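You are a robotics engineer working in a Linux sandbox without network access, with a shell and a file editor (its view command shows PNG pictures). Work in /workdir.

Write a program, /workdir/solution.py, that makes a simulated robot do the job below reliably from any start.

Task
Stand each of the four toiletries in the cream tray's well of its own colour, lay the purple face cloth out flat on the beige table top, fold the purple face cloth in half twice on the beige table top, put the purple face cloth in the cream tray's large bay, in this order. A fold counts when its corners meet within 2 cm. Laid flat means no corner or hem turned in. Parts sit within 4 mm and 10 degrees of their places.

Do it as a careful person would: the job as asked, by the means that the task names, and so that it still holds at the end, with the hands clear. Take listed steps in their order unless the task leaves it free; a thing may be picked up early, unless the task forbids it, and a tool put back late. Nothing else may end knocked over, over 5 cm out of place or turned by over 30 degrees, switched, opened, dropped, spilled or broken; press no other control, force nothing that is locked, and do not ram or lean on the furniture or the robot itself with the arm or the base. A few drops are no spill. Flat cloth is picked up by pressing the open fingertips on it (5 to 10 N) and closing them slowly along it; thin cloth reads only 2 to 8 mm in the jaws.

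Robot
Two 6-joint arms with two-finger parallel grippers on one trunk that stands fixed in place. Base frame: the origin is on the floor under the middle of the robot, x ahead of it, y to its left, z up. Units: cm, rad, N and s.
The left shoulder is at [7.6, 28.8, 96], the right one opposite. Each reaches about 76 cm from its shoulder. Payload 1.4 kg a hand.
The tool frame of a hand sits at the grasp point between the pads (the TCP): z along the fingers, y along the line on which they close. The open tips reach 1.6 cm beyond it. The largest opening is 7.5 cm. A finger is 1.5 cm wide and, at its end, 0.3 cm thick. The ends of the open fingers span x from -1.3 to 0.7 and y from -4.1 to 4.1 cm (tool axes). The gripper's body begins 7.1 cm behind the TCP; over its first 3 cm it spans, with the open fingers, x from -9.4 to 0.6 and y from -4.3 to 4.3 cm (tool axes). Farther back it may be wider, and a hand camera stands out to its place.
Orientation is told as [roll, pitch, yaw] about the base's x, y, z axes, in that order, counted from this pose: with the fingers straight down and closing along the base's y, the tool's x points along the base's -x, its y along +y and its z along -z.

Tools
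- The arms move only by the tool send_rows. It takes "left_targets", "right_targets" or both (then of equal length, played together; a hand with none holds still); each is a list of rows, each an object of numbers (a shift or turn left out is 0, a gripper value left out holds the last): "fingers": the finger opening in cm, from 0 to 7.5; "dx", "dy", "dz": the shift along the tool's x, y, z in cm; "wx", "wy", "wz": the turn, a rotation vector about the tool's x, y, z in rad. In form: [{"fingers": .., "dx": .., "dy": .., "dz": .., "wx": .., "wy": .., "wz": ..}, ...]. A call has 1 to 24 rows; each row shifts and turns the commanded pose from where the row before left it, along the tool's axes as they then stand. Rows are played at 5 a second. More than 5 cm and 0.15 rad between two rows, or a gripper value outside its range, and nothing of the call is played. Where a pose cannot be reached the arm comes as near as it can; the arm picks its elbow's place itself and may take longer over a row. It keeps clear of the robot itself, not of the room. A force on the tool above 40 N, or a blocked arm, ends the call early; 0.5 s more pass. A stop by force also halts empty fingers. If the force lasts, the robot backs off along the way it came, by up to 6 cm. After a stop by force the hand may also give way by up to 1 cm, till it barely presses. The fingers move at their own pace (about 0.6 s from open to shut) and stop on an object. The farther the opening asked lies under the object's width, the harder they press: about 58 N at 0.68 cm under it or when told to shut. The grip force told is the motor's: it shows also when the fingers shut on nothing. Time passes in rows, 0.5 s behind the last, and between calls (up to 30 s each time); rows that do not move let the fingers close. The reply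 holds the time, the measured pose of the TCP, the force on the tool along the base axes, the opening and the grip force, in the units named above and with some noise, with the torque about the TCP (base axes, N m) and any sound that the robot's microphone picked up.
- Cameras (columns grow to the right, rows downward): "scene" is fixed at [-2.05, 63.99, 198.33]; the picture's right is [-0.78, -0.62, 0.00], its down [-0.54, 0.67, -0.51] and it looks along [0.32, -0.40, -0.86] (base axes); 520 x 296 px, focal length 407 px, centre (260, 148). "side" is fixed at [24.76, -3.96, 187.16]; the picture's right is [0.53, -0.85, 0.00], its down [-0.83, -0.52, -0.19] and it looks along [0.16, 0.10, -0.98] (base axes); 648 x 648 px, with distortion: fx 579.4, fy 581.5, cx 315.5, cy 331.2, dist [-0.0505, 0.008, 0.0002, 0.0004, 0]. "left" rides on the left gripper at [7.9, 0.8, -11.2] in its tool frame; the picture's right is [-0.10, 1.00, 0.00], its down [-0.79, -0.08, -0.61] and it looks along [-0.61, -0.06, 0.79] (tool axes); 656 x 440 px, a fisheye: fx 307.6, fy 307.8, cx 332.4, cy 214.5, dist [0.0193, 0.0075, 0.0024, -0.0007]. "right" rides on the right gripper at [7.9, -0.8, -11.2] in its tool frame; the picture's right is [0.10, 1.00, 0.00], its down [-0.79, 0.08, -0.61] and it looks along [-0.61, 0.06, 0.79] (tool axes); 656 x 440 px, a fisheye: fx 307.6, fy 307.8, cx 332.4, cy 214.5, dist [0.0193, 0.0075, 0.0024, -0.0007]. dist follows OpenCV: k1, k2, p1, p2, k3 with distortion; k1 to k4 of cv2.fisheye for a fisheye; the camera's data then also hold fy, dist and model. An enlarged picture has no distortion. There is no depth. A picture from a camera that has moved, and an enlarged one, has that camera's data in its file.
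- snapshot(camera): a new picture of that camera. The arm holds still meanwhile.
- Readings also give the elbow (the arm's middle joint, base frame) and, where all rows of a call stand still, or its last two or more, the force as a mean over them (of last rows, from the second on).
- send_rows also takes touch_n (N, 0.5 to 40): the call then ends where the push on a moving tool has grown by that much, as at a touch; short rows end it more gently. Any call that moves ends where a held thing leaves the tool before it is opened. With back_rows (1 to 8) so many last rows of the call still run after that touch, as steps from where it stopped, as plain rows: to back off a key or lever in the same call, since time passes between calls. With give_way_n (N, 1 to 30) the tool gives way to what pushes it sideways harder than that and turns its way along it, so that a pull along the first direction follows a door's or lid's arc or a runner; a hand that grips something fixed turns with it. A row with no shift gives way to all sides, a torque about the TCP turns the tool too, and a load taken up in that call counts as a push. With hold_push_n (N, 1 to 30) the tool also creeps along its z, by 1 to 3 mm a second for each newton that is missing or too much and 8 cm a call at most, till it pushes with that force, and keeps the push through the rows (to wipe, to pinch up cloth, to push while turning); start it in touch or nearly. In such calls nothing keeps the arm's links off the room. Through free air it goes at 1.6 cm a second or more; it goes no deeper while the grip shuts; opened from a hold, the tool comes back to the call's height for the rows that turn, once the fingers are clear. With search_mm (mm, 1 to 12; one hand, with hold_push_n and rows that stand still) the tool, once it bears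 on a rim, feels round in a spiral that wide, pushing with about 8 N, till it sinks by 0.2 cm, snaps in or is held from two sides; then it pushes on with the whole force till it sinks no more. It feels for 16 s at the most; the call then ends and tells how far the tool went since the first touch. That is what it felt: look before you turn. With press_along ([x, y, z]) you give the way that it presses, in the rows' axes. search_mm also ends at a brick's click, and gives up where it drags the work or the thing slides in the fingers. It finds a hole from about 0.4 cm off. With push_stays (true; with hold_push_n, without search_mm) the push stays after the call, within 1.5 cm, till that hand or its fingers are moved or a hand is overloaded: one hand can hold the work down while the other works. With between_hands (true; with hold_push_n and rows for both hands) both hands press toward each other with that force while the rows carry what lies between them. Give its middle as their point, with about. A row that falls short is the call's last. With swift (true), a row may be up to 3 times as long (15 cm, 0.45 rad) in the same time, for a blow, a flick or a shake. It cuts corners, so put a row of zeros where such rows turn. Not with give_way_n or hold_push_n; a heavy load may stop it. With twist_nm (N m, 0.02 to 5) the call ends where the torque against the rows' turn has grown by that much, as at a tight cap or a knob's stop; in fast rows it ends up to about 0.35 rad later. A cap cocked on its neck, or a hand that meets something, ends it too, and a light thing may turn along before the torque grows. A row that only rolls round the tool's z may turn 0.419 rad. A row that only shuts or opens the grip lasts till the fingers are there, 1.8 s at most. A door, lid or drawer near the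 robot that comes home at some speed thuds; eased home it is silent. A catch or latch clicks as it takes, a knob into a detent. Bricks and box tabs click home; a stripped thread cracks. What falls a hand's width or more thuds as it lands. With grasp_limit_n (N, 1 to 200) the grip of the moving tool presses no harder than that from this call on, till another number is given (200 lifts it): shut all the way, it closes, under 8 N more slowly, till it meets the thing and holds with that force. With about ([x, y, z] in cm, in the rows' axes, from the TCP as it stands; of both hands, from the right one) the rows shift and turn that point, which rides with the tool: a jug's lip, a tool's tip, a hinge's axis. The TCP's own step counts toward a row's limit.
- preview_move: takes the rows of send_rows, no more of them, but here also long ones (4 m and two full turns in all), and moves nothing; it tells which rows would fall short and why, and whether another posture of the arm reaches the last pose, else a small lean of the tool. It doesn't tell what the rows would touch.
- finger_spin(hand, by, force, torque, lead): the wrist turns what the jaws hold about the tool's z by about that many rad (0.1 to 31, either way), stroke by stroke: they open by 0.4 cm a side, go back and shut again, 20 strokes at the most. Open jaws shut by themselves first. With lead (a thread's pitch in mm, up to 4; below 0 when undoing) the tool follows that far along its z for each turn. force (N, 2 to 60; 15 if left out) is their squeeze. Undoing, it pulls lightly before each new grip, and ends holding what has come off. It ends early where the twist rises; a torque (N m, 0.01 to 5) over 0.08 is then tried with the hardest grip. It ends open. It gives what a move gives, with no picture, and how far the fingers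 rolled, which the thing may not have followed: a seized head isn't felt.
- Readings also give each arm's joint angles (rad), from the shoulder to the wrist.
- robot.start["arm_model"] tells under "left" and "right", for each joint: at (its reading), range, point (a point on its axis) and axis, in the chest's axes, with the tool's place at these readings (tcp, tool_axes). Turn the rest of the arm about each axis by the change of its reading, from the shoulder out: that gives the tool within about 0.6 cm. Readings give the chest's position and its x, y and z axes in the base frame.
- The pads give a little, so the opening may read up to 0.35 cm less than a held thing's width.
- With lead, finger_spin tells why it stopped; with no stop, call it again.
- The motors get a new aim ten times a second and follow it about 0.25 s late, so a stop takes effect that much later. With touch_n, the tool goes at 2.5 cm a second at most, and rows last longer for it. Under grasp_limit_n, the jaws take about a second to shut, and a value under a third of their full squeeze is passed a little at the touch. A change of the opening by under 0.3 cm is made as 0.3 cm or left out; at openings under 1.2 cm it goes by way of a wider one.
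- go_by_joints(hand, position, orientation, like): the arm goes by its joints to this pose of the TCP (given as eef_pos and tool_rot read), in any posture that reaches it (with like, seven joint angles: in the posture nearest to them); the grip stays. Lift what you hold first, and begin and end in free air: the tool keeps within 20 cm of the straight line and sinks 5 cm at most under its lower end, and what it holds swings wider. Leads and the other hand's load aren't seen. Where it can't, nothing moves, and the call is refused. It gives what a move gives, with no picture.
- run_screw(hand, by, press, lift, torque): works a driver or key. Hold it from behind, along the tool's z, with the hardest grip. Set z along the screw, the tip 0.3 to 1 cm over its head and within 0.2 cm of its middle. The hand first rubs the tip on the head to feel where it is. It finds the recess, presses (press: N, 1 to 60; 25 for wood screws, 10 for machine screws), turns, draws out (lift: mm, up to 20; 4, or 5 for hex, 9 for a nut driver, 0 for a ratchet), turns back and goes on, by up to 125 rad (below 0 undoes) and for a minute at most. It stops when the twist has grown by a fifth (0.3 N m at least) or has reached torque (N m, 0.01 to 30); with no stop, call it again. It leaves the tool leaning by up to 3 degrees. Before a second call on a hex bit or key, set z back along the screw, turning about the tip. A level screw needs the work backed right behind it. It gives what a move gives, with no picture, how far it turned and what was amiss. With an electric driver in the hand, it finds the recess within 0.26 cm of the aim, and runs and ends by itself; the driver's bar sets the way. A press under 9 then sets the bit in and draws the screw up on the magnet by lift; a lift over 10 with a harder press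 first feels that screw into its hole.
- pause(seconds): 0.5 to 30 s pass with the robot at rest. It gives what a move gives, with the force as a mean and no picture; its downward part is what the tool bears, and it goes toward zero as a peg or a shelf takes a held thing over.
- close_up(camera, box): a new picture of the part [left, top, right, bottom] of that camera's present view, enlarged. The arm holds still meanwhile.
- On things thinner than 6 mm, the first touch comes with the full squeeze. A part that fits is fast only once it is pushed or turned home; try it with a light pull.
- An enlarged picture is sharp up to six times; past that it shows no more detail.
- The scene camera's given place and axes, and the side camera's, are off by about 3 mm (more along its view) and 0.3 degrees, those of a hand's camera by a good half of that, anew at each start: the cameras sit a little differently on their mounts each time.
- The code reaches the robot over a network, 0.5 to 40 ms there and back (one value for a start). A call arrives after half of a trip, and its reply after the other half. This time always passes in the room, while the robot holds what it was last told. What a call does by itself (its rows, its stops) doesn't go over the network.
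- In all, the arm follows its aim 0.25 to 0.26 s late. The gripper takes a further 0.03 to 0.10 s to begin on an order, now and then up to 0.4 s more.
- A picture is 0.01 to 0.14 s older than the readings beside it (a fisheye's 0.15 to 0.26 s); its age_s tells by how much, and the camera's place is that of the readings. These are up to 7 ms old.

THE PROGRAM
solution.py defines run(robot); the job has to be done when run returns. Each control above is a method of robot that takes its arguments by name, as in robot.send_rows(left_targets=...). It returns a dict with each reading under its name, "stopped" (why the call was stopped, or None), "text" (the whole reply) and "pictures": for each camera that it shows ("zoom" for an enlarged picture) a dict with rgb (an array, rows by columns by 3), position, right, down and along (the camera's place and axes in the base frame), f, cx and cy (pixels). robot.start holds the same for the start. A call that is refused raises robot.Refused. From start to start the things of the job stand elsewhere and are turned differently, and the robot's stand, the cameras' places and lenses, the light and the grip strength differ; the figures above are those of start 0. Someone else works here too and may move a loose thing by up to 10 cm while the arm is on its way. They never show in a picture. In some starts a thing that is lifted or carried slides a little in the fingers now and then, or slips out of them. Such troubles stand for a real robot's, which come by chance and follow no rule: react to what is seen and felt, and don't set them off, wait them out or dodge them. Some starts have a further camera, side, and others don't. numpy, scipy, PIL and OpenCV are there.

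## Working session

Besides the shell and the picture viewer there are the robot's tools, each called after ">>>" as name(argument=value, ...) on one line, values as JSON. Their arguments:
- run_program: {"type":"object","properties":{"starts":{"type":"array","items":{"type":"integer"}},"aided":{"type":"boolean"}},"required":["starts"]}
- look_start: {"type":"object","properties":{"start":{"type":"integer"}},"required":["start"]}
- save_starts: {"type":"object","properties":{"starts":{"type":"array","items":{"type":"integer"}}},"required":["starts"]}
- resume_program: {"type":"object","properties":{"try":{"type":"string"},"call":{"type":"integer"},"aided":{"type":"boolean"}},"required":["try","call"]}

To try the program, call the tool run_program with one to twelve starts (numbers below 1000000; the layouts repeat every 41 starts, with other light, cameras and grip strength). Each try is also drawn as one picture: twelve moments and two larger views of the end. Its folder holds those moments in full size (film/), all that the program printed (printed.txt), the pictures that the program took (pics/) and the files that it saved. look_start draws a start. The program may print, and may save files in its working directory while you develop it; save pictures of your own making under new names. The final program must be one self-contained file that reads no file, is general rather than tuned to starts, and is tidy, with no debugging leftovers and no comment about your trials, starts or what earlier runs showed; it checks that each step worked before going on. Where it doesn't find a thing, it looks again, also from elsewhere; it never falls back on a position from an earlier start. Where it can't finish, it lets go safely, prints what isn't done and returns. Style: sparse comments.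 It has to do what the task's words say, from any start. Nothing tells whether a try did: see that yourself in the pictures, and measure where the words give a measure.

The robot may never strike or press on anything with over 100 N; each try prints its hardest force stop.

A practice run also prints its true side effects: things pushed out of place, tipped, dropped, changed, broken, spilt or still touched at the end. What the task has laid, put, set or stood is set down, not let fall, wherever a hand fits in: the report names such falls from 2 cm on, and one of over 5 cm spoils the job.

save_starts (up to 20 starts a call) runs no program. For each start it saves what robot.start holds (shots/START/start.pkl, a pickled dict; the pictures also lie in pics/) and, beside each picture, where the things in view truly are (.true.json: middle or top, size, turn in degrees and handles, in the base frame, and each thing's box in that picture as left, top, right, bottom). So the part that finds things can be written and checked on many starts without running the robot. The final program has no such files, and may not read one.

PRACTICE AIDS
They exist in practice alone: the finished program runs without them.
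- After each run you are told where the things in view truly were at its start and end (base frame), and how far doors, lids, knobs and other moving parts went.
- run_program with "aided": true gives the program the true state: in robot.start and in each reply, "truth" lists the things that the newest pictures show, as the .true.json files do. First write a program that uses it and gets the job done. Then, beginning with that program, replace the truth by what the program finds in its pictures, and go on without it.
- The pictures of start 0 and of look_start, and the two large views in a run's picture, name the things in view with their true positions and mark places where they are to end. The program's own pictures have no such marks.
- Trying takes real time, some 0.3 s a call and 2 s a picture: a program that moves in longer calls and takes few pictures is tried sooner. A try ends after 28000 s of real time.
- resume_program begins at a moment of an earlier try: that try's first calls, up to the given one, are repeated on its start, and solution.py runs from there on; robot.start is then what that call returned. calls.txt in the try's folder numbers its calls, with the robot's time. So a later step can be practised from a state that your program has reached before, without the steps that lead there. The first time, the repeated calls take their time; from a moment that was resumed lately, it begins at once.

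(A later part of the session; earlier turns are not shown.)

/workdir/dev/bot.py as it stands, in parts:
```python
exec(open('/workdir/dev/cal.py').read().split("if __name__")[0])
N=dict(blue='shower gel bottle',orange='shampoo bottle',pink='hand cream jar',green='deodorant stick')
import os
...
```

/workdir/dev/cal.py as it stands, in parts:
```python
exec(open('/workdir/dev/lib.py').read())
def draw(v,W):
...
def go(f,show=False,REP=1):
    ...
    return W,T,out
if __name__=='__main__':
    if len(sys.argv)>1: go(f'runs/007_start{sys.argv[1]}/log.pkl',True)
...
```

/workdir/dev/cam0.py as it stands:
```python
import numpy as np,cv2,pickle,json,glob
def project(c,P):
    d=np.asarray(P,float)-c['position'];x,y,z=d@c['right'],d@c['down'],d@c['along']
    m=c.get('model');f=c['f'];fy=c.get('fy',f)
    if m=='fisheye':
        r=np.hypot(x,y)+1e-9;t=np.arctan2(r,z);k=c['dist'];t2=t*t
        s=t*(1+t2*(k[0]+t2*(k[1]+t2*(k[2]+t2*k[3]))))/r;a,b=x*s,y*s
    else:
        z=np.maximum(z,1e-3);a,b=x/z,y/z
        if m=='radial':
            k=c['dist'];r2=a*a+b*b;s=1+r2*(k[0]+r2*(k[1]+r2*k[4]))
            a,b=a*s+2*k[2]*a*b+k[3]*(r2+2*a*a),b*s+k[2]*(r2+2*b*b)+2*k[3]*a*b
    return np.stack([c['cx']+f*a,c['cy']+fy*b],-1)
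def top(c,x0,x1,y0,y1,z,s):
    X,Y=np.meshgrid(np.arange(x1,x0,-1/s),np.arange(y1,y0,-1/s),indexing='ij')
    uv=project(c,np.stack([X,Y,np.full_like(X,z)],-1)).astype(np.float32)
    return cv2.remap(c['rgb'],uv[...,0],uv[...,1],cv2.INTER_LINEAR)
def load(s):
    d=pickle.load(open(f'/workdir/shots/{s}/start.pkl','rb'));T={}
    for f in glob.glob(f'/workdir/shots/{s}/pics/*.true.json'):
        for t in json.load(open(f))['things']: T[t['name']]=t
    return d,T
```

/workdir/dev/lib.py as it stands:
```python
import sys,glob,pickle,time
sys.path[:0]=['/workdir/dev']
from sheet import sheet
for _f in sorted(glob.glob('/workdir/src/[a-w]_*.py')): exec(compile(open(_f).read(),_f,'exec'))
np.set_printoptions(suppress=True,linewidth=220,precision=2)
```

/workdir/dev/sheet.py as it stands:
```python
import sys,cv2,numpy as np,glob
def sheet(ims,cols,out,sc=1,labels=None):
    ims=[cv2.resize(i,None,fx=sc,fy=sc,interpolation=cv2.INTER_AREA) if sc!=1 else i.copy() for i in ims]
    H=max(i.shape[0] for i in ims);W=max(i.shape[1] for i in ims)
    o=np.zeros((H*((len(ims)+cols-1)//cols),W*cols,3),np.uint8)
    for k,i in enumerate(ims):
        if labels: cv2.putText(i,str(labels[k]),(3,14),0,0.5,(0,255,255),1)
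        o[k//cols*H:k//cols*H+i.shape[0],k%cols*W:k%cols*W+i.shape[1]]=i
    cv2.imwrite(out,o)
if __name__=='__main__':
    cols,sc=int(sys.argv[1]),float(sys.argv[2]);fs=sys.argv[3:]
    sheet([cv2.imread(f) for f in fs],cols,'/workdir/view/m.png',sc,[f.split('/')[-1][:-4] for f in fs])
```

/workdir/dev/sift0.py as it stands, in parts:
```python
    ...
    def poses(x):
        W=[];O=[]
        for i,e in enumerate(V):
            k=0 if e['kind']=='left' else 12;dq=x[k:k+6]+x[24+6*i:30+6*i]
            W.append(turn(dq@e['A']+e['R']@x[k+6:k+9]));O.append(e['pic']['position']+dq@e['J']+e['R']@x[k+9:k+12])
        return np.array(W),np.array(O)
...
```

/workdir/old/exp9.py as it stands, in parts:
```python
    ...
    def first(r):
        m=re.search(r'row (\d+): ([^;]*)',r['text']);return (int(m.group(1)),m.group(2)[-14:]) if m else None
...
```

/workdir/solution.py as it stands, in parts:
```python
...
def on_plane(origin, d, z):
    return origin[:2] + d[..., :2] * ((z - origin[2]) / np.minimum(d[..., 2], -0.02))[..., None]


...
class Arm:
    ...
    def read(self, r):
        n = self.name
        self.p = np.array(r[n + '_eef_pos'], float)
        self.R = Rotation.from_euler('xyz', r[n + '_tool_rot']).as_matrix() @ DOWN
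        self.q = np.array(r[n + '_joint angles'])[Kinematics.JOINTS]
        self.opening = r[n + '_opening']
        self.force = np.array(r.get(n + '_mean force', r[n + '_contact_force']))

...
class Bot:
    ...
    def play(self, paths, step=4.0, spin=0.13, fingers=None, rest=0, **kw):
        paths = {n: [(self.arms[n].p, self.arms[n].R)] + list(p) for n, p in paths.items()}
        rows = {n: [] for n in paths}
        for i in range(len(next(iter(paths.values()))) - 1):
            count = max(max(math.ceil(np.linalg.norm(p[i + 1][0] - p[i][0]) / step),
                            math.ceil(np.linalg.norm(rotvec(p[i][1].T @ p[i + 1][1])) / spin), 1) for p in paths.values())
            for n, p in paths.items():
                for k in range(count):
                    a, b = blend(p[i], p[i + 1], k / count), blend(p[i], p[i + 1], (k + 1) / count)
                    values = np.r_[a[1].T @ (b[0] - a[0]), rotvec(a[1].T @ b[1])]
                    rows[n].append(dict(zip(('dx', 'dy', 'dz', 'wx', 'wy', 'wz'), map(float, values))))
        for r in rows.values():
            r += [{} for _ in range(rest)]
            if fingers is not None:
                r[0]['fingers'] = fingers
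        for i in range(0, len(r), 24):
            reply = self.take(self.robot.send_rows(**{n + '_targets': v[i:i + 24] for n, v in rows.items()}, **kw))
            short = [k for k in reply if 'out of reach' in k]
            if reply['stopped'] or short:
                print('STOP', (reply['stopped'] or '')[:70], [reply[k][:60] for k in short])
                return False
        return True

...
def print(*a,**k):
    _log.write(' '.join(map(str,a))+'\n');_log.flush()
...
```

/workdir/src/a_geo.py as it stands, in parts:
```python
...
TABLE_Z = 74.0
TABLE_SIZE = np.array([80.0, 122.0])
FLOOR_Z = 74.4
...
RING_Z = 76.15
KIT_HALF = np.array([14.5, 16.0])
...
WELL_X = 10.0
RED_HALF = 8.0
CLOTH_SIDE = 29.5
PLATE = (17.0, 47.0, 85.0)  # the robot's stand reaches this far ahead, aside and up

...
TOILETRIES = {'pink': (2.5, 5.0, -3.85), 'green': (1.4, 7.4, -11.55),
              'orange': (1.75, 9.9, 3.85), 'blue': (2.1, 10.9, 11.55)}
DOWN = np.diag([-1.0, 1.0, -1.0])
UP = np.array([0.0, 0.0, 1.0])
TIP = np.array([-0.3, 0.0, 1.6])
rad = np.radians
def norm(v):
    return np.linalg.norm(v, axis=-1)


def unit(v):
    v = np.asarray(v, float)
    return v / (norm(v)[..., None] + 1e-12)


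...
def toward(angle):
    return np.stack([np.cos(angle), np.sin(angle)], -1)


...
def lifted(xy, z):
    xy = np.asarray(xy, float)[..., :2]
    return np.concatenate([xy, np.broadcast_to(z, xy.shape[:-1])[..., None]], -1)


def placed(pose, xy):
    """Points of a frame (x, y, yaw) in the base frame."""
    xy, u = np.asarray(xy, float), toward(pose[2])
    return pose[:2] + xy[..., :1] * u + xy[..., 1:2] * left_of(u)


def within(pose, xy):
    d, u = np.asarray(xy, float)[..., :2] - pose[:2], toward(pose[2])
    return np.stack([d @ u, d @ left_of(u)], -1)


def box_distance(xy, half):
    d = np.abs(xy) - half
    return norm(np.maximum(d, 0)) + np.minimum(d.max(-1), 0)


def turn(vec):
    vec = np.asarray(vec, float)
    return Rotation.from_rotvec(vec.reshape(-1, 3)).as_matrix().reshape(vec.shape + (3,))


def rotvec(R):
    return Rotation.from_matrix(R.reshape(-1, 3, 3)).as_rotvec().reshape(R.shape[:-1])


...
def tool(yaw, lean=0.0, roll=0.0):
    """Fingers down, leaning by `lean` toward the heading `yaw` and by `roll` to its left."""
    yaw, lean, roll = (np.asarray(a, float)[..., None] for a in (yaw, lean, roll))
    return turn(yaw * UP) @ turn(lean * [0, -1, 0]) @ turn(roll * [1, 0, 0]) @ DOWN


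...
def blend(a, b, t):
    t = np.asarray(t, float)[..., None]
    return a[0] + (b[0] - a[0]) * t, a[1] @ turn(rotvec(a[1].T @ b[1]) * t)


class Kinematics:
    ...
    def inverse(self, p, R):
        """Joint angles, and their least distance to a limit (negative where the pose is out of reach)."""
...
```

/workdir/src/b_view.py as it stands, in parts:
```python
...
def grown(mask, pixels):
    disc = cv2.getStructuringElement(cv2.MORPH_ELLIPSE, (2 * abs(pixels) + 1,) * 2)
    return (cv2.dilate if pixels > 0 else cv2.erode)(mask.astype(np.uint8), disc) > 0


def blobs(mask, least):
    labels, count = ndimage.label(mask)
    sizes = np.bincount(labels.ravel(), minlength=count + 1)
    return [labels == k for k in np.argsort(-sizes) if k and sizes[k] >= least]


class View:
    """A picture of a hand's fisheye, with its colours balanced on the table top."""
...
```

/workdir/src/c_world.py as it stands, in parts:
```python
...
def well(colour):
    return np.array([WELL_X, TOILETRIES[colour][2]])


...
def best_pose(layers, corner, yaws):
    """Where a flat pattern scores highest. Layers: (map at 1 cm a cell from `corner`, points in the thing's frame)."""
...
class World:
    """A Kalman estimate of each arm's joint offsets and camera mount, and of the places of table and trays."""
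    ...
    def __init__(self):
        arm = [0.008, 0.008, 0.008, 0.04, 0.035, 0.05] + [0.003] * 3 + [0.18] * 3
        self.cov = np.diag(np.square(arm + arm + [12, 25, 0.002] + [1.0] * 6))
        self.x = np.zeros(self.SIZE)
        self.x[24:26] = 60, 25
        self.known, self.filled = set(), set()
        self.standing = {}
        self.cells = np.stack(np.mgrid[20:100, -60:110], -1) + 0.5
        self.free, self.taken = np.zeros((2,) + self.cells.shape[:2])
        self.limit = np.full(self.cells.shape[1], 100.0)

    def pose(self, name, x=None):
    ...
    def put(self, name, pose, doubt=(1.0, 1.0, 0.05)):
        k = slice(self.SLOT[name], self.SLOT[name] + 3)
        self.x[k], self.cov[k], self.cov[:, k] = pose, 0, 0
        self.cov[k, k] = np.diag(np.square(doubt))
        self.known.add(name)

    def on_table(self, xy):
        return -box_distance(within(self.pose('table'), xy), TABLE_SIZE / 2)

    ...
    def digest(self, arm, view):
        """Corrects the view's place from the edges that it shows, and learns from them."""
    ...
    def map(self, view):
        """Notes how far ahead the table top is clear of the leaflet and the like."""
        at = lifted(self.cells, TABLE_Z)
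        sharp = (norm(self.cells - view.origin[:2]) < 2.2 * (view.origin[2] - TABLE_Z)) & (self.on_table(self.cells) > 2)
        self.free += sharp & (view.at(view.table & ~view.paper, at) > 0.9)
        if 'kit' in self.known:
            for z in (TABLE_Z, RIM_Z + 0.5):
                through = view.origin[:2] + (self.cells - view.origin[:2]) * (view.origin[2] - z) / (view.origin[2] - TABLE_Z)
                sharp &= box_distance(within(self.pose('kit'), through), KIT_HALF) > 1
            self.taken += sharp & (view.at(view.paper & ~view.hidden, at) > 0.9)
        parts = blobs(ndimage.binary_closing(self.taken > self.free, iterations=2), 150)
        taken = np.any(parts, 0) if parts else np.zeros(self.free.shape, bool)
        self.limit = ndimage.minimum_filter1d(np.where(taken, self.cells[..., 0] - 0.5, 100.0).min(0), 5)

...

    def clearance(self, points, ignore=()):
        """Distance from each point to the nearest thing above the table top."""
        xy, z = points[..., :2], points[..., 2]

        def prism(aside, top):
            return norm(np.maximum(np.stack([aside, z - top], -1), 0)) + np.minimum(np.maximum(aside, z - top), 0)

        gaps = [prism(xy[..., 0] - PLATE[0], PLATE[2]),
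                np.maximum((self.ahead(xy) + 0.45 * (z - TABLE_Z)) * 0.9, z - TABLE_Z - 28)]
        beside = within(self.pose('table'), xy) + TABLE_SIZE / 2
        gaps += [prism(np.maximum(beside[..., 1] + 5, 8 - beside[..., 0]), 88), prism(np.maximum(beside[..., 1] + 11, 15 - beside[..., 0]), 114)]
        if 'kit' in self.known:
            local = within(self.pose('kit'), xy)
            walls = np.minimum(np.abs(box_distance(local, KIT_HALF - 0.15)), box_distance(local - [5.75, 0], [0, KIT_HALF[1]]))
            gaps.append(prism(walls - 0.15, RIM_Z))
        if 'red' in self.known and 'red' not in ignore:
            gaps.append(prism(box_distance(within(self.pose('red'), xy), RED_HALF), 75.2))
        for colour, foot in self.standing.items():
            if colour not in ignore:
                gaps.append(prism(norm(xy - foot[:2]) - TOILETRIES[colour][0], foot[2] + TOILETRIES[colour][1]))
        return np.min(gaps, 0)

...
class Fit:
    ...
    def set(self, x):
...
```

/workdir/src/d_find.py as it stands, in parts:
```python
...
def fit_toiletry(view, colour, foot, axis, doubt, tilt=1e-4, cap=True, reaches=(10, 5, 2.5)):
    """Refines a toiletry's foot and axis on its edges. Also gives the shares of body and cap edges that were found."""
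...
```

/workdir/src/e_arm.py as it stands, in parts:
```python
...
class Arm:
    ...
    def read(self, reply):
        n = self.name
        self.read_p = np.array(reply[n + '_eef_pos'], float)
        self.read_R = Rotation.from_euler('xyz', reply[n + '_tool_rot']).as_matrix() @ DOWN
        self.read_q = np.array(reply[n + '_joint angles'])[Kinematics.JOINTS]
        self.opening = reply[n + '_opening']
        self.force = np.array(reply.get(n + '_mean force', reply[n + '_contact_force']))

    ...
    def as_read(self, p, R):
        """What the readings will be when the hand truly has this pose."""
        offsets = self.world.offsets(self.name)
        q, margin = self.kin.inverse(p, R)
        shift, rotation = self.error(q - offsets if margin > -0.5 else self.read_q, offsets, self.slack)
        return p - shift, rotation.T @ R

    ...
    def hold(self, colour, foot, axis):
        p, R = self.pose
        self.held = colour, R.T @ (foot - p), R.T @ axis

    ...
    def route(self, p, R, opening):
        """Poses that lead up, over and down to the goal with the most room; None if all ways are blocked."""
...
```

View /workdir/view/m.png

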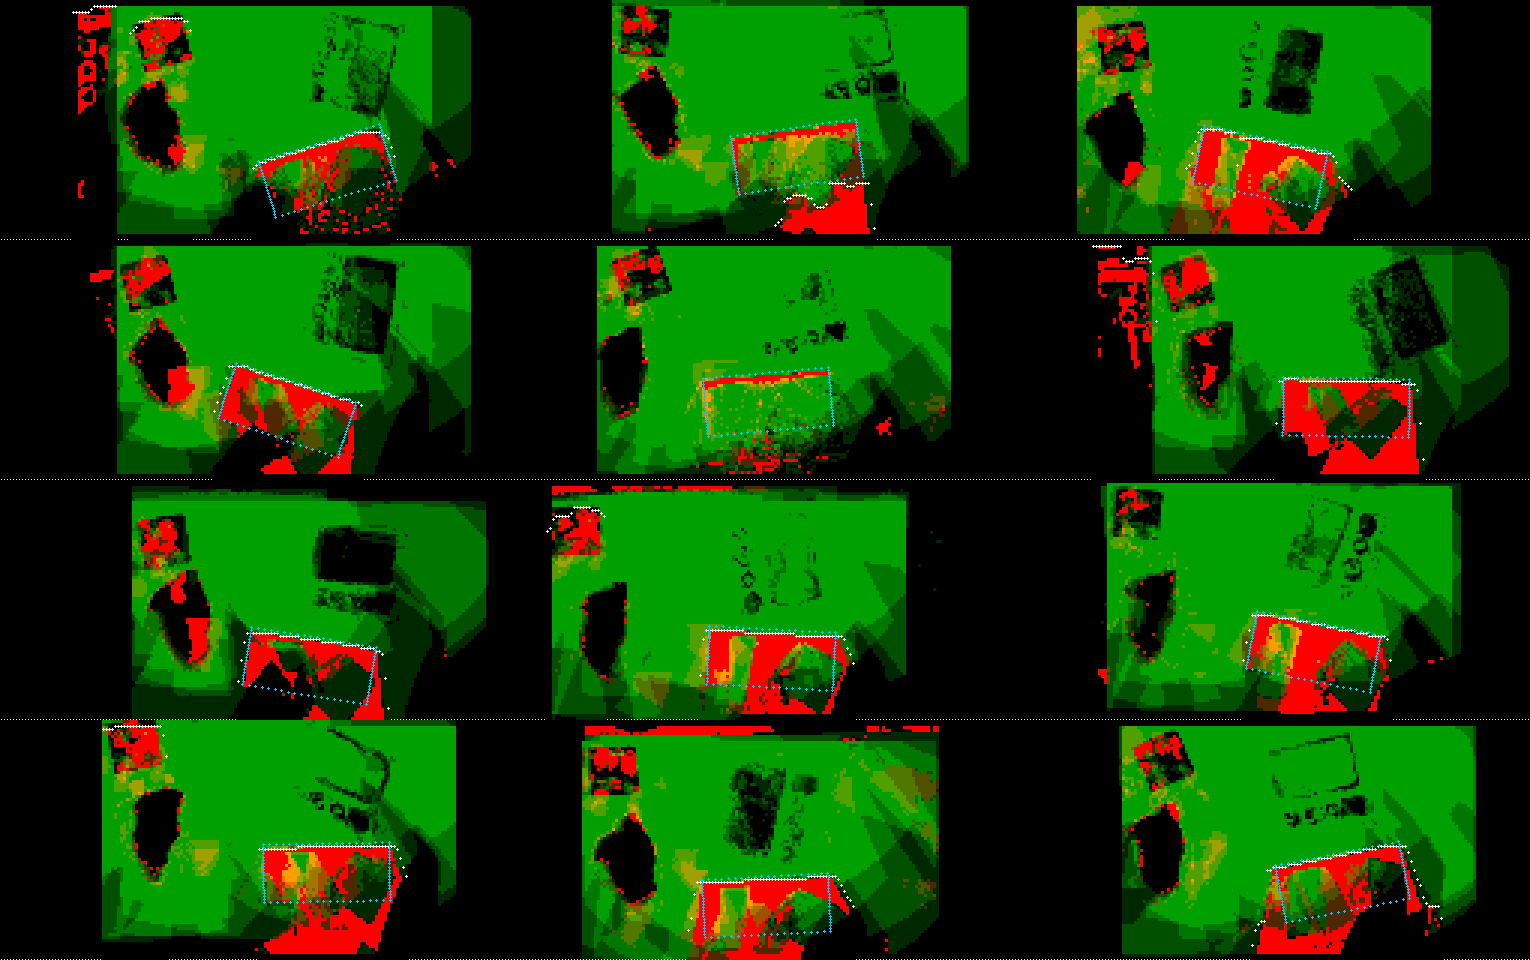

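```bash
cd /workdir; python3 - <<'E'
s=open('src/c_world.py').read()
s=s.replace("        self.limit = np.full(self.cells.shape[1], 100.0)\n","        self.leaflet = None\n")
a=s.index("        parts = blobs(ndimage.binary_closing");b=s.index("    def clearance")
s=s[:a]+'''        votes = (self.taken - self.free) / (self.taken + self.free + 0.3)
        foot = np.stack([np.zeros(21), np.linspace(-1, 1, 21) * (LEAFLET_HALF[1] - 1)], -1)
        ends = np.array([[2, 1], [2, -1]]) * [1, LEAFLET_HALF[1] + 2]
        score, pose = best_pose([(votes, np.r_[foot + [1, 0], foot + [2, 0]]), (-votes, foot - [1, 0]), (-0.1 * votes, ends)],
                                self.cells[0, 0], rad(np.arange(-45, 46, 3)))
        self.score2 = score
        if score > 0.7:
            self.leaflet = np.r_[placed(pose, [LEAFLET_HALF[0], 0]), pose[2]]

    def from_leaflet(self, xy, z=TABLE_Z):
        """Distance to the leaflet, which leans back from its foot."""
        if self.leaflet is None:
            return np.full(np.shape(xy)[:-1], 99.0)
        local = within(self.leaflet, xy)
        ahead = 0.9 * (0.48 * (z - TABLE_Z) - LEAFLET_HALF[0] - local[..., 0])
        return np.maximum(np.maximum(ahead, z - TABLE_Z - 27), np.abs(local[..., 1]) - LEAFLET_HALF[1] - 1)

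'''+s[b:]
s=s.replace("""        gaps = [prism(xy[..., 0] - PLATE[0], PLATE[2]),
                np.maximum((self.ahead(xy) + 0.45 * (z - TABLE_Z)) * 0.9, z - TABLE_Z - 28)]
""","""        gaps = [prism(xy[..., 0] - PLATE[0], PLATE[2]), self.from_leaflet(xy, z)]
""").replace('''"""Notes how far ahead the table top is clear of the leaflet and the like."""''','''"""Gathers where the table top is bare and where white paper stands on it, to place the leaflet."""''')
open('src/c_world.py','w').write(s)
s=open('src/a_geo.py').read()
s=s.replace("RED_HALF = 8.0\n","RED_HALF = 8.0\nLEAFLET_HALF = np.array([9.7, 21.0])\n")
open('src/a_geo.py','w').write(s)
E
cat > dev/t.py <<'E'
exec(open('/workdir/dev/cal.py').read().split("if __name__")[0])
import io,contextlib
for f in sorted(glob.glob('runs/007*/log.pkl')):
    with contextlib.redirect_stdout(io.StringIO()): W,T,out=go(f)
    l=T.get('leaflet');print(f[9:16],round(W.score2,2),W.leaflet-[*l['centre'][:2],rad(l['yaw']+90)] if W.leaflet is not None else None)
E
python3 dev/t.py
```

```text
start1/ 1.72 [ 0.87 -0.19 -0.03]
start12 1.4 [ 0.95 -0.29 -0.03]
start14 1.53 [1.39 1.38 0.  ]
start17 1.66 [-0.07 -0.2   0.  ]
start2/ 1.26 [ 0.19 -0.09 -0.03]
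start21 1.63 [0.4  0.7  0.02]
start27 1.62 [1.08 0.88 0.  ]
start28 1.72 [0.69 0.89 0.  ]
start33 1.82 [ 0.69  0.58 -0.02]
start39 1.7 [ 1.3   1.6  -0.02]
start40 1.71 [1.29 0.51 0.  ]
start7/ 1.83 [ 0.89 -0.98  0.02]
```

```bash
cd /workdir; sed -i 's/placed(pose, \[LEAFLET_HALF\[0\], 0\])/placed(pose, [LEAFLET_HALF[0] - 0.8, 0])/' src/c_world.py; cat > src/f_bot.py <<'E'


class Trouble(Exception):
    """A step did not work; the caller looks again and has another try."""


class Bot:
    """Moves the hands to true poses and takes corrected pictures."""

    def __init__(self, robot):
        self.robot, self.world = robot, World()
        self.left, self.right = self.arms = [Arm(n, robot.start, self.world) for n in ('left', 'right')]
        self.stopped = None

    def other(self, arm):
        return self.right if arm is self.left else self.left

    def send(self, rows, **options):
        try:
            reply = self.robot.send_rows(**{arm.name + '_targets': r for arm, r in rows.items()}, **options)
        except self.robot.Refused as refusal:
            raise Trouble(f'refused: {refusal}')
        for arm in self.arms:
            arm.read(reply)
        self.stopped = reply['stopped'] or next((str(v) for k, v in reply.items() if 'out of reach' in k), None)
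        trace('send', self, rows, reply)
        return self.stopped is None

    def play(self, paths, step=4.0, fingers=None, rest=0, press=False, **options):
        """Runs the hands together through lists of poses. With `press` the last pose lies beyond what the hand touches."""
        aims = {arm: [arm.aim or (arm.read_p, arm.read_R)] + [arm.as_read(*pose) for pose in path] for arm, path in paths.items()}
        rows = {arm: [] for arm in aims}
        for i in range(max(map(len, aims.values())) - 1):
            legs = {arm: (a[min(i, len(a) - 1)], a[min(i + 1, len(a) - 1)]) for arm, a in aims.items()}
            need = max(max(norm(b[0] - a[0]) / step, norm(rotvec(a[1].T @ b[1])) / 0.14) for a, b in legs.values())
            for arm, (a, b) in legs.items():
                p, R = blend(a, b, np.linspace(0, 1, math.ceil(need) + 1)) if need > 0.003 else ([], [])
                for k in range(len(p) - 1):
                    values = np.r_[R[k].T @ (p[k + 1] - p[k]), rotvec(R[k].T @ R[k + 1])]
                    rows[arm].append(dict(zip(('dx', 'dy', 'dz', 'wx', 'wy', 'wz'), values.tolist())))
        for arm, r in rows.items():
            r += [{} for _ in range(max(rest, not r))]
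            if fingers is not None:
                r[0]['fingers'] = float(fingers)
            arm.aim = None
        for i in range(0, len(r), 24):
            if not self.send({arm: r[i:i + 24] for arm, r in rows.items()}, **options):
                return False
        for arm in aims:
            arm.aim = aims[arm][-1] if press else None
        return True

    def move(self, arm, p, R=None, **options):
        return self.play({arm: [(np.asarray(p, float), arm.pose[1] if R is None else R)]}, **options)

    def rise(self, arms, height, **options):
        return self.play({arm: [(arm.pose[0] + height * UP, arm.pose[1])] for arm in arms}, **options)

    def grip(self, arms, opening, rest=1):
        self.send({arm: [{'fingers': float(opening)}] + [{} for _ in range(rest)] for arm in arms})

    def go(self, goals, fingers=None, rest=1):
        """Takes hands to poses in free air along planned ways."""
        paths = {}
        for arm, (p, R) in goals.items():
            arm.slack = np.zeros(6)
            paths[arm] = arm.route(np.asarray(p, float), R, max(arm.opening, fingers or 0))
            if paths[arm] is None:
                raise Trouble(f'no free way for the {arm.name} hand')
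        if not self.play(paths, fingers=fingers, rest=rest):
            raise Trouble(f'stopped on the way: {self.stopped}')

    def settle(self, arm, p, R, within=0.1):
        """Repeats a short move till the soft joints have got there."""
        for _ in range(4):
            self.move(arm, p, R, step=2.5, rest=1)
            if norm(arm.pose[0] - p) < within or self.stopped:
                break

    def park(self, *arms):
        goals = {}
        for arm in arms:
            side = np.sign(arm.kin.base[1])
            p = np.array([20.0, arm.kin.base[1] + side * (22 if side > 0 else 13), 99.0])
            if norm(arm.pose[0] - p) > 3:
                goals[arm] = p, tool(0.0)
        if goals:
            self.go(goals, rest=0)

    def look(self, arm):
        view = View(self.robot.snapshot(camera=arm.name)['pictures'][arm.name], arm.tint)
        arm.tint = view.tint
        self.world.digest(arm, view)
        trace('look', self, arm, view)
        return view

    def lookout(self, arm, target, turned=0.0, ahead=14.0, height=98.0):
        """A free pose whose camera has `target` in plain view, about `ahead` cm in front of it."""
        heading = arm.heading(target)
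        yaw, lean, away, z = (a.ravel() for a in np.meshgrid(heading + turned + rad([0, -20, 20, -45, 45, -70, 70]), rad([0, 15, 30]),
                                                             [ahead, ahead + 6, ahead + 13], [height, height - 4]))
        R = tool(yaw, lean)
        p = lifted(target[:2] - toward(yaw) * (away + 20 * lean)[:, None], z) - (R @ CAMERA) * [1, 1, 0]
        cost = np.abs(yaw - heading - turned) + lean + (away - ahead) / 10 + (height - z) / 10
        cost[arm.room(p, R, 7.5, loaded=True) < 2] = np.inf
        if not np.isfinite(cost.min()):
            raise Trouble(f'no place to look from for the {arm.name} hand')
        return p[cost.argmin()], R[cost.argmin()]
E
cat > src/g_toiletries.py <<'E'


class Toiletries:
    """Finds the four toiletries and stands them in their wells."""

    def __init__(self, bot):
        self.bot, self.world = bot, bot.world
        self.cloth = np.zeros((0, 2))

    def note(self, view):
        for colour in set(TOILETRIES) - self.world.filled:
            if not any(arm.held and arm.held[0] == colour for arm in self.bot.arms):
                foot = find_standing(view, colour, self.world)
                if foot is not None:
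                    self.world.standing[colour] = foot
        v, u = np.nonzero(grown(view.colour('purple'), -4)[::4, ::4])
        xy = view.on_plane(np.c_[u, v] * 4.0, TABLE_Z + 1)
        self.cloth = np.r_[self.cloth, xy[(self.world.on_table(xy) > 0) & (norm(xy - view.origin[:2]) < 45)][::5]]

    def survey(self):
        bot, world, left, right = self.bot, self.world, self.bot.left, self.bot.right
        bot.move(right, right.pose[0] + [-5, 0, 1])
        bot.play({left: [(np.array([26, 26, 98.0]), tool(0.0)), (np.array([21, 45, 98.0]), tool(0.0))],
                  right: [(np.array([19, -33, 98.0]), tool(0.0)), (np.array([20, -22, 98.0]), tool(0.4))]}, rest=2)
        for arm in bot.arms:
            self.note(bot.look(arm))
        for turned, ahead in ((0.0, 13), (-0.8, 14), (0.8, 16)):
            self.watch({left: self.place_of('kit', [42, 45]), right: self.place_of('red', [34, -12])}, turned, ahead)
        self.hunt()

    def place_of(self, name, otherwise):
        return self.world.pose(name)[:2] if name in self.world.known else np.array(otherwise, float)

    def watch(self, targets, turned=0.0, ahead=14.0):
        bot = self.bot
        goals = {arm: bot.lookout(arm, np.asarray(xy, float), turned, ahead) for arm, xy in targets.items()}
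        if len(goals) == 2 and norm(goals[bot.left][0] - goals[bot.right][0]) < 30:
            for arm in bot.arms:
                self.watch({arm: targets[arm]}, turned, ahead)
            return
        if len(goals) == 1:
            self.make_way(*goals.keys(), *(g[0] for g in goals.values()))
        bot.go(goals, fingers=7.5, rest=2)
        for arm in goals:
            self.note(bot.look(arm))

    def make_way(self, arm, *places):
        other = self.bot.other(arm)
        side = np.sign(other.kin.base[1])
        if any(side * (other.pose[0][1] - p[1]) < 32 for p in places):
            self.bot.park(other)

    def missing(self):
        return (set(TOILETRIES) - set(self.world.standing)) | ({'kit'} - self.world.known)

    def hunt(self):
        """Looks over the table from place after place till everything is found."""
        right_edge = self.world.pose('table')[1] - TABLE_SIZE[1] / 2
        for x, y in itertools.product((36, 54), right_edge + np.array([14, 36, 58, 80])):
            if not self.missing():
                return
            try:
                self.watch({self.bot.left if y > 5 else self.bot.right: [x, y]})
            except Trouble:
                continue

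    def seat(self, colour):
        return lifted(placed(self.world.pose('kit'), well(colour)), FLOOR_Z)

    @staticmethod
    def grip_height(colour):
        return max(TOILETRIES[colour][1] - 3.0, 3.9)

    def grasps(self, arm, colour, foot, leans, spare):
        """For each lean the best heading of a hand that holds the toiletry standing at `foot`, and its cost."""
        r, h, _ = TOILETRIES[colour]
        yaw, lean = np.meshgrid(arm.heading(foot) + rad(np.arange(-105, 106, 15)), leans)
        R, p, opening = tool(yaw, lean), foot + self.grip_height(colour) * UP, min(2 * r + spare, 7.5)
        gap = np.min([arm.room(p + up * UP, R, opening, [colour], elbow) for up, elbow in ((0, 0.95), (3, 0.9), (7, 0.8))], 0)
        cost = np.where(gap > 0.15, 1.5 / (np.clip(gap, 0.15, 2.0) + 0.3) + 0.3 * np.abs(yaw - arm.heading(foot)), np.inf)
        best = np.arange(len(leans)), cost.argmin(1)
        return cost[best], R[best]

    def plan(self, arm, colour, target):
        """(cost, tool axes at the pick, at the place) for carrying an upright toiletry; the lean stays the same."""
        leans = rad(np.arange(0, 41, 5))
        (a, pick), (b, place) = (self.grasps(arm, colour, f, leans, spare) for f, spare in ((self.world.standing[colour], 2.4), (target, 1.2)))
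        cost = a + b + 1.5 * np.abs(leans - 0.2)
        return cost.min(), pick[cost.argmin()], place[cost.argmin()]

    def relay_places(self, colour):
        """Bare places between the arms, the roomiest first."""
        world = self.world
        xy = np.stack(np.mgrid[29:50:3.0, -12:26:3.0], -1).reshape(-1, 2)
        room = np.minimum(world.clearance(lifted(xy, 75.0), [colour]), world.on_table(xy))
        room = np.minimum(room, box_distance(within(world.pose('kit'), xy), KIT_HALF))
        if len(self.cloth):
            room = np.minimum(room, norm(xy[:, None] - self.cloth).min(1))
        cost = norm(xy - [34, 6]) / 10 - np.minimum(room, 10)
        return [lifted(xy[k], TABLE_Z) for k in np.argsort(cost)[:6] if room[k] > 4]

    def choose(self):
        """The next carry: straight into a well where an arm can do that, else to a place that both arms reach."""
        world, options = self.world, []
        todo = [c for c in TOILETRIES if c in world.standing and c not in world.filled]
        for rank, colour in enumerate(todo):
            for arm in self.bot.arms:
                if max(norm(f[:2] - arm.kin.base) for f in (world.standing[colour], self.seat(colour))) < 68:
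                    options.append((self.plan(arm, colour, self.seat(colour))[0] + 0.3 * rank, colour, arm, None))
        if not any(o[0] < 4.5 for o in options):
            for rank, colour in enumerate(todo):
                arm = min(self.bot.arms, key=lambda a: norm(world.standing[colour][:2] - a.kin.base))
                for spot in self.relay_places(colour)[:3]:
                    if norm(spot - world.standing[colour]) > 8:
                        options.append((self.plan(arm, colour, spot)[0] + 0.3 * rank + 3, colour, arm, spot))
        options = [o for o in options if np.isfinite(o[0])]
        if not options:
            raise Trouble('no toiletry can be reached')
        return min(options, key=lambda o: o[0])[1:]

    def pick(self, arm, colour, target):
        bot, world = self.bot, self.world
        r, h, _ = TOILETRIES[colour]
        for _ in range(4):
            cost, R, place = self.plan(arm, colour, target)
            foot = world.standing[colour]
            if not np.isfinite(cost):
                raise Trouble(f'no grasp on the {colour} one')
            self.make_way(arm, foot, target)
            bot.go({arm: (foot + (h + 3.5) * UP, R)}, fingers=min(2 * r + 2.4, 7.5), rest=2)
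            seen = find_standing(bot.look(arm), colour, world, foot, 14)
            if seen is None:
                del world.standing[colour]
                raise Trouble(f'the {colour} one is not where it was')
            world.standing[colour] = seen
            if norm(seen - foot) < 1.2:
                break
        else:
            raise Trouble(f'the {colour} one does not stay put')
        grasp = seen + self.grip_height(colour) * UP
        if not bot.play({arm: [(lifted(grasp, arm.pose[0][2] - 0.7), R), (grasp, R)]}, step=2.0, rest=1):
            raise Trouble(f'met something at the {colour} one')
        if norm(arm.pose[0] - grasp) > 0.2:
            bot.settle(arm, grasp, R, 0.2)
        bot.grip([arm], 2 * r - 0.9, rest=3)
        if abs(arm.opening - 2 * r + 0.1) > 0.45:
            bot.grip([arm], 7.5 if arm.opening > 2 * r else min(2 * r + 2.4, 7.5))
            raise Trouble(f'the fingers did not close on the {colour} one')
        arm.hold(colour, seen + ((arm.pose[0] - seen) @ R[:, 1]) * R[:, 1], UP)
        del world.standing[colour]
        return place

    def check_load(self, arm, view):
        """Measures how the toiletry sits in the fingers."""
        colour, foot, axis = arm.load()
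        if arm.opening < 2 * TOILETRIES[colour][0] * CAP_SHARE - 0.5:
            raise Trouble(f'the {colour} one has left the fingers')
        fits = [fit_toiletry(view, colour, foot - slid * axis, axis, [0.3, 0.3, 0.3], 0.05, cap=False) for slid in (0, 0.8, 1.6)]
        foot, axis, share, _ = max(fits, key=lambda f: f[2] - 0.1 * norm(f[0] - foot))
        trace('load', self.bot, arm, view, foot, axis, share)
        if share > 0.4:
            arm.hold(colour, foot, axis)

    @staticmethod
    def standing_at(arm, foot, R):
        """The tool pose nearest to the axes R at which the held toiletry stands upright at `foot`."""
        axis = R @ arm.held[2]
        R = turn(unit(np.cross(axis, UP)) * math.acos(min(axis[2], 1.0))) @ R
        return foot - R @ arm.held[1], R

    def line_up(self, arm, colour, height, R, within):
        for _ in range(4):
            self.check_load(arm, self.bot.look(arm))
            goal = self.seat(colour) + height * UP
            off = arm.load()[1] - goal
            if norm(off[:2]) < within and abs(off[2]) < 0.4:
                return
            if norm(off[:2]) > 1.5:
                self.bot.go({arm: self.standing_at(arm, self.seat(colour) + 4.5 * UP, R)}, rest=2)
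            else:
                self.bot.settle(arm, *self.standing_at(arm, goal, R), 0.06)

    def lower(self, arm, foot, R):
        """Sets the held toiletry down; tells whether it got all the way."""
        self.bot.move(arm, *self.standing_at(arm, foot + 0.5 * UP, R), step=1.0, press=True)
        self.bot.move(arm, *self.standing_at(arm, foot - 0.5 * UP, R), step=0.5, rest=1, press=True)
        return arm.load()[1][2] < foot[2] + 0.7

    def let_go(self, arm, foot):
        colour = arm.held[0]
        r, h, _ = TOILETRIES[colour]
        self.bot.move(arm, arm.pose[0] - 0.1 * UP)
        self.bot.grip([arm], 2 * r + 1.2, rest=2)
        arm.held = None
        self.world.standing[colour] = foot
        self.bot.move(arm, lifted(arm.pose[0], foot[2] + h + 3.5), step=2.5, rest=2)
        seen = find_standing(self.bot.look(arm), colour, self.world, foot, 4)
        trace('let go', self.bot, colour, foot, seen)
        return seen

    def insert(self, arm, colour, R):
        bot = self.bot
        bot.go({arm: self.standing_at(arm, self.seat(colour) + 4.5 * UP, R)}, rest=2)
        for _ in range(5):
            self.line_up(arm, colour, RING_Z - FLOOR_Z + 0.7, R, 0.07)
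            if self.lower(arm, self.seat(colour), R):
                self.world.filled.add(colour)
                self.let_go(arm, self.seat(colour))
                return
            bot.rise([arm], 1.5, rest=2)
        raise Trouble(f'the {colour} one does not go into its well')

    def set_down(self, arm, spot, R):
        self.bot.go({arm: self.standing_at(arm, spot + 2.5 * UP, R)}, rest=2)
        self.check_load(arm, self.bot.look(arm))
        self.lower(arm, spot, R)
        colour = arm.held[0]
        seen = self.let_go(arm, spot)
        if seen is not None:
            self.world.standing[colour] = seen

    def carry(self):
        colour, arm, spot = self.choose()
        trace('carry', self.bot, colour, arm.name, spot)
        R = self.pick(arm, colour, self.seat(colour) if spot is None else spot)
        if spot is None:
            self.insert(arm, colour, R)
        else:
            self.set_down(arm, spot, R)
E
sed -i 's/^TIP = np.array(\[-0.3, 0.0, 1.6\])/TIP = np.array([-0.3, 0.0, 1.6])\nCAMERA = np.array([7.9, 0.0, -11.2])/' src/a_geo.py
cat > src/x_trace.py <<'E'


import pickle, time, traceback
_log = open('log.txt', 'w') if __name__ != '__main__' else None
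_S = dict(t=0, n=0, T={}, t0=time.time(), calls=0)
np.set_printoptions(suppress=True, linewidth=200, precision=2)
NAMES = dict(blue='shower gel bottle', orange='shampoo bottle', pink='hand cream jar', green='deodorant stick')


def say(*a):
    _log.write('%5.1f ' % _S['t'] + ' '.join(str(round(x, 2) if isinstance(x, float) else x) for x in a) + '\n'); _log.flush()


def spy(robot):
    for name in ('send_rows', 'snapshot', 'pause', 'close_up'):
        def wrapped(_f=getattr(robot, name), **k):
            r = _f(**k); _S['calls'] += 1
            for t in r.get('truth', []): _S['T'][t['name']] = t
            _S['t'] = r.get('time_s', _S['t'])
            return r
        setattr(robot, name, wrapped)
    for t in robot.start.get('truth', []): _S['T'][t['name']] = t


def trace(kind, bot, *a):
    if kind == 'send':
        rows, reply = a
        say('  send', _S['calls'], [(m.name[0], len(r), m.pose[0].round(2).tolist(), m.opening, m.force.round().tolist()) for m, r in rows.items()], (bot.stopped or '')[:110])
    elif kind == 'look':
        arm, v = a; _S['n'] += 1; W = bot.world
        pickle.dump(dict(x=W.x, known=W.known, filled=W.filled, standing=W.standing, origin=v.origin, axes=v.axes, tint=v.tint, arm=arm.name, pose=arm.pose, held=arm.held,
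                         pic=dict(rgb=cv2.imencode('.jpg', v.raw[:, :, ::-1], [1, 97])[1], f=v.focal[0], fy=v.focal[1], cx=v.centre[0], cy=v.centre[1], dist=v.dist), T=_S['T']), open('v%03d.pkl' % _S['n'], 'wb'))
        say(' look', _S['n'], arm.name, [len(g[1]) for g in v.fit.lines], v.confirms, 'kit', W.pose('kit'), 'red', W.pose('red'), 'sl', np.degrees(arm.slack).round(1), 'real', round(time.time() - _S['t0']))
    elif kind == 'load':
        arm, v, foot, axis, share = a; c = arm.held[0]; t = _S['T'].get(NAMES[c]); k = _S['T'].get('cream shower kit tray')
        seat = placed(bot.world.pose('kit'), well(c)); extra = ''
        if t and k: extra = 'true', np.array(t['centre'][:2]) - placed(np.r_[k['centre'][:2], rad(k['yaw'])], well(c)), t.get('foot_top_z'), t.get('tilt')
        say(' load', c, 'off', foot[:2] - seat, 'z', foot[2], 'tilt', np.degrees(axis[:2]), 'moved', foot - arm.load()[1], 'share', share, *extra)
    else:
        say(kind, *a)
E
cat > src/y_bottles.py <<'E'


def run(robot):
    spy(robot)
    bot = Bot(robot)
    job = Toiletries(bot)
    try:
        job.survey()
        say('found', job.world.standing, job.world.leaflet)
        for _ in range(12):
            if len(job.world.filled) == 4:
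                break
            try:
                job.carry()
            except Trouble as e:
                say('TROUBLE', e); print('TROUBLE', e)
                if any(a.held for a in bot.arms):
                    break
                bot.rise([a for a in bot.arms if a.pose[0][2] < 88] or [bot.left], 5)
                job.hunt()
        bot.park(*bot.arms)
    except Exception:
        print(traceback.format_exc()[-600:])
    print('filled', sorted(job.world.filled), _S['t'], _S['calls'])
E
cat > mk.sh <<'E'
#!/bin/bash
cd /workdir; cat src/[a-w]_*.py src/x_trace.py "$@" > solution.py; python3 -m py_compile solution.py && wc -l solution.py
E
chmod +x mk.sh; ./mk.sh src/y_bottles.py
cat > dev/fake.py <<'E'
# kinematic stand-in: no pictures, world from a saved layout; for testing the planners
exec(open('/workdir/dev/lib.py').read())
def trace(*a):pass
LL=pickle.load(open('/workdir/dev/layouts.pkl','rb'))
N=dict(blue='shower gel bottle',orange='shampoo bottle',pink='hand cream jar',green='deodorant stick')
from cam0 import load as load_start
class Fake:
    class Refused(Exception):pass
    def __init__(s,k):
        s.start,s.T=load_start(k);s.r=dict(s.start);s.A={n:Arm(n,s.start,World()) for n in('left','right')};s.t=0
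    def send_rows(s,**k):
        for n,a in s.A.items():
            rows=k.get(n+'_targets')
            if not rows:continue
            assert len(rows)<=24
            a.read(s.r);p,R=a.read_p,a.read_R
            for r in rows:
                d=np.array([r.get(x,0.) for x in('dx','dy','dz')]);w=np.array([r.get(x,0.) for x in('wx','wy','wz')]);assert norm(d)<=5 and norm(w)<=.15
                p=p+R@d;R=R@turn(w)
                if 'fingers' in r:s.r[n+'_opening']=r['fingers']
            q,m=a.kin.inverse(p,R);assert m>-.02,(n,p,m)
            s.r[n+'_eef_pos']=p;s.r[n+'_tool_rot']=Rotation.from_matrix(R@DOWN).as_euler('xyz');s.r[n+'_joint angles']=np.insert(q,2,0);L=len(rows)
        s.t+=L*.2+.5;return s.r
def setup(k):
    rb=Fake(k);bot=Bot(rb);W=bot.world;l=LL[k%41];W.put('table',[*l['table'][:2],0]);W.put('kit',[*l['tray'][:2],rad(l['tray'][2])]);W.put('red',[*l['red'][:2],rad(l['red'][2])])
    W.leaflet=np.r_[l['leaf'][:2],rad(l['leaf'][2])];red=W.pose('red')
    for c,o in zip(('blue','orange','pink','green'),((4,4),(-4,4),(-4,-4),(4,-4))): W.standing[c]=lifted(placed(red,o),74.4)
    return rb,bot,l
if __name__=='__main__':
  for k in map(int,sys.argv[1:]) if sys.argv[1:] else range(41):
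    rb,bot,l=setup(k);W=bot.world;job=Toiletries(bot);job.note=lambda v:None;bot.look=lambda a:None;job.check_load=lambda *a:None;t0=time.time()
    C=np.array(l['cloth'])[:,:2];job.cloth=np.array([a+(b-a)*t for a in C for b in C for t in(0,.25,.5)])
    find_standing=lambda v,c,w,f,r:f
    g0=bot.grip
    def grip(arms,o,rest=1):
        g0(arms,o,rest)
        if rest==3: rb.r[arms[0].name+'_opening']+=.8;arms[0].opening+=.8
    bot.grip=grip;out=[]
    def trace(kind,b,*a):
        if kind=='carry':out.append(a[0][0]+a[1][0].upper()+('' if a[2] is None else str(a[2][:2].astype(int))))
    try:
        job.survey()
        for _ in range(10):
            if len(W.filled)<4: job.carry()
        bot.park(*bot.arms)
    except Trouble as e: out.append('TROUBLE '+str(e))
    print(k,' '.join(out),round(rb.t),'%.0fs'%(time.time()-t0),flush=True)
E
timeout 550 python3 dev/fake.py
```

```text
1229 solution.py
0 pL bR gR[35  0] gL oR[35  0] oL 136 6s
1 gL TROUBLE no free way for the right hand 13 1s
2 pL TROUBLE no free way for the left hand 23 1s
3 pL TROUBLE no free way for the right hand 14 1s
4 pL oL gL bR[35  6] TROUBLE no free way for the right hand 78 4s
5 pL gL TROUBLE no free way for the left hand 45 3s
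6 pL gR oR[35  6] oL bR[35  6] bL 142 6s
7 pL TROUBLE no free way for the right hand 13 1s
8 pL TROUBLE no free way for the right hand 13 2s
9 gL TROUBLE no free way for the right hand 14 1s
10 gR pL oR[35  6] oL bR[35  6] bL 153 4s
11 pL gR[35  6] gL oR[35  6] oL bR[35  6] bL 164 7s
12 pL TROUBLE no free way for the right hand 14 2s
13 gR pR[35  0] pL oR[35  0] oL bR[35  0] bL 160 5s
14 gR pR oR bR[32  3] bL 113 6s
15 gL TROUBLE no free way for the right hand 14 1s
16 pL TROUBLE no free way for the right hand 13 2s
17 pL TROUBLE no free way for the right hand 14 2s
18 pL gL TROUBLE no free way for the left hand 46 2s
19 pL TROUBLE no free way for the right hand 14 2s
20 gL oL pL bL 104 3s
21 gL TROUBLE no free way for the right hand 14 1s
22 pL TROUBLE no free way for the right hand 14 1s
23 pL TROUBLE no free way for the right hand 13 1s
24 pL TROUBLE no free way for the right hand 14 1s
25 pL oL gR[35  6] gL bR[35  6] bL 139 6s
26 pL oL bR gR[35  3] gL 118 7s
27 gL TROUBLE no free way for the right hand 14 2s
28 gR pR oR[35  0] oL bR[35  0] bL 140 5s
29 oL TROUBLE no free way for the right hand 14 1s
30 gL TROUBLE no free way for the right hand 14 2s
31 pL gL TROUBLE no free way for the left hand 47 3s
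32 pL oL gL bR[35  6] TROUBLE no free way for the right hand 82 5s
33 pL gL oL bR[35  6] TROUBLE no free way for the right hand 84 4s
34 pL TROUBLE no free way for the right hand 14 1s
35 pL gR[35  6] gL oR[35  6] oL bR[35  6] bL 156 10s
36 gR pR[35  3] pL oR[35  3] oL bR[35  3] bL 163 7s
37 pL oL gL bL 107 4s
38 pL gL oL bR[35  6] TROUBLE no free way for the right hand 76 4s
39 pL TROUBLE no free way for the right hand 14 2s
40 pL oL gR[35  0] gL bR[35  0] bL 137 7s
```

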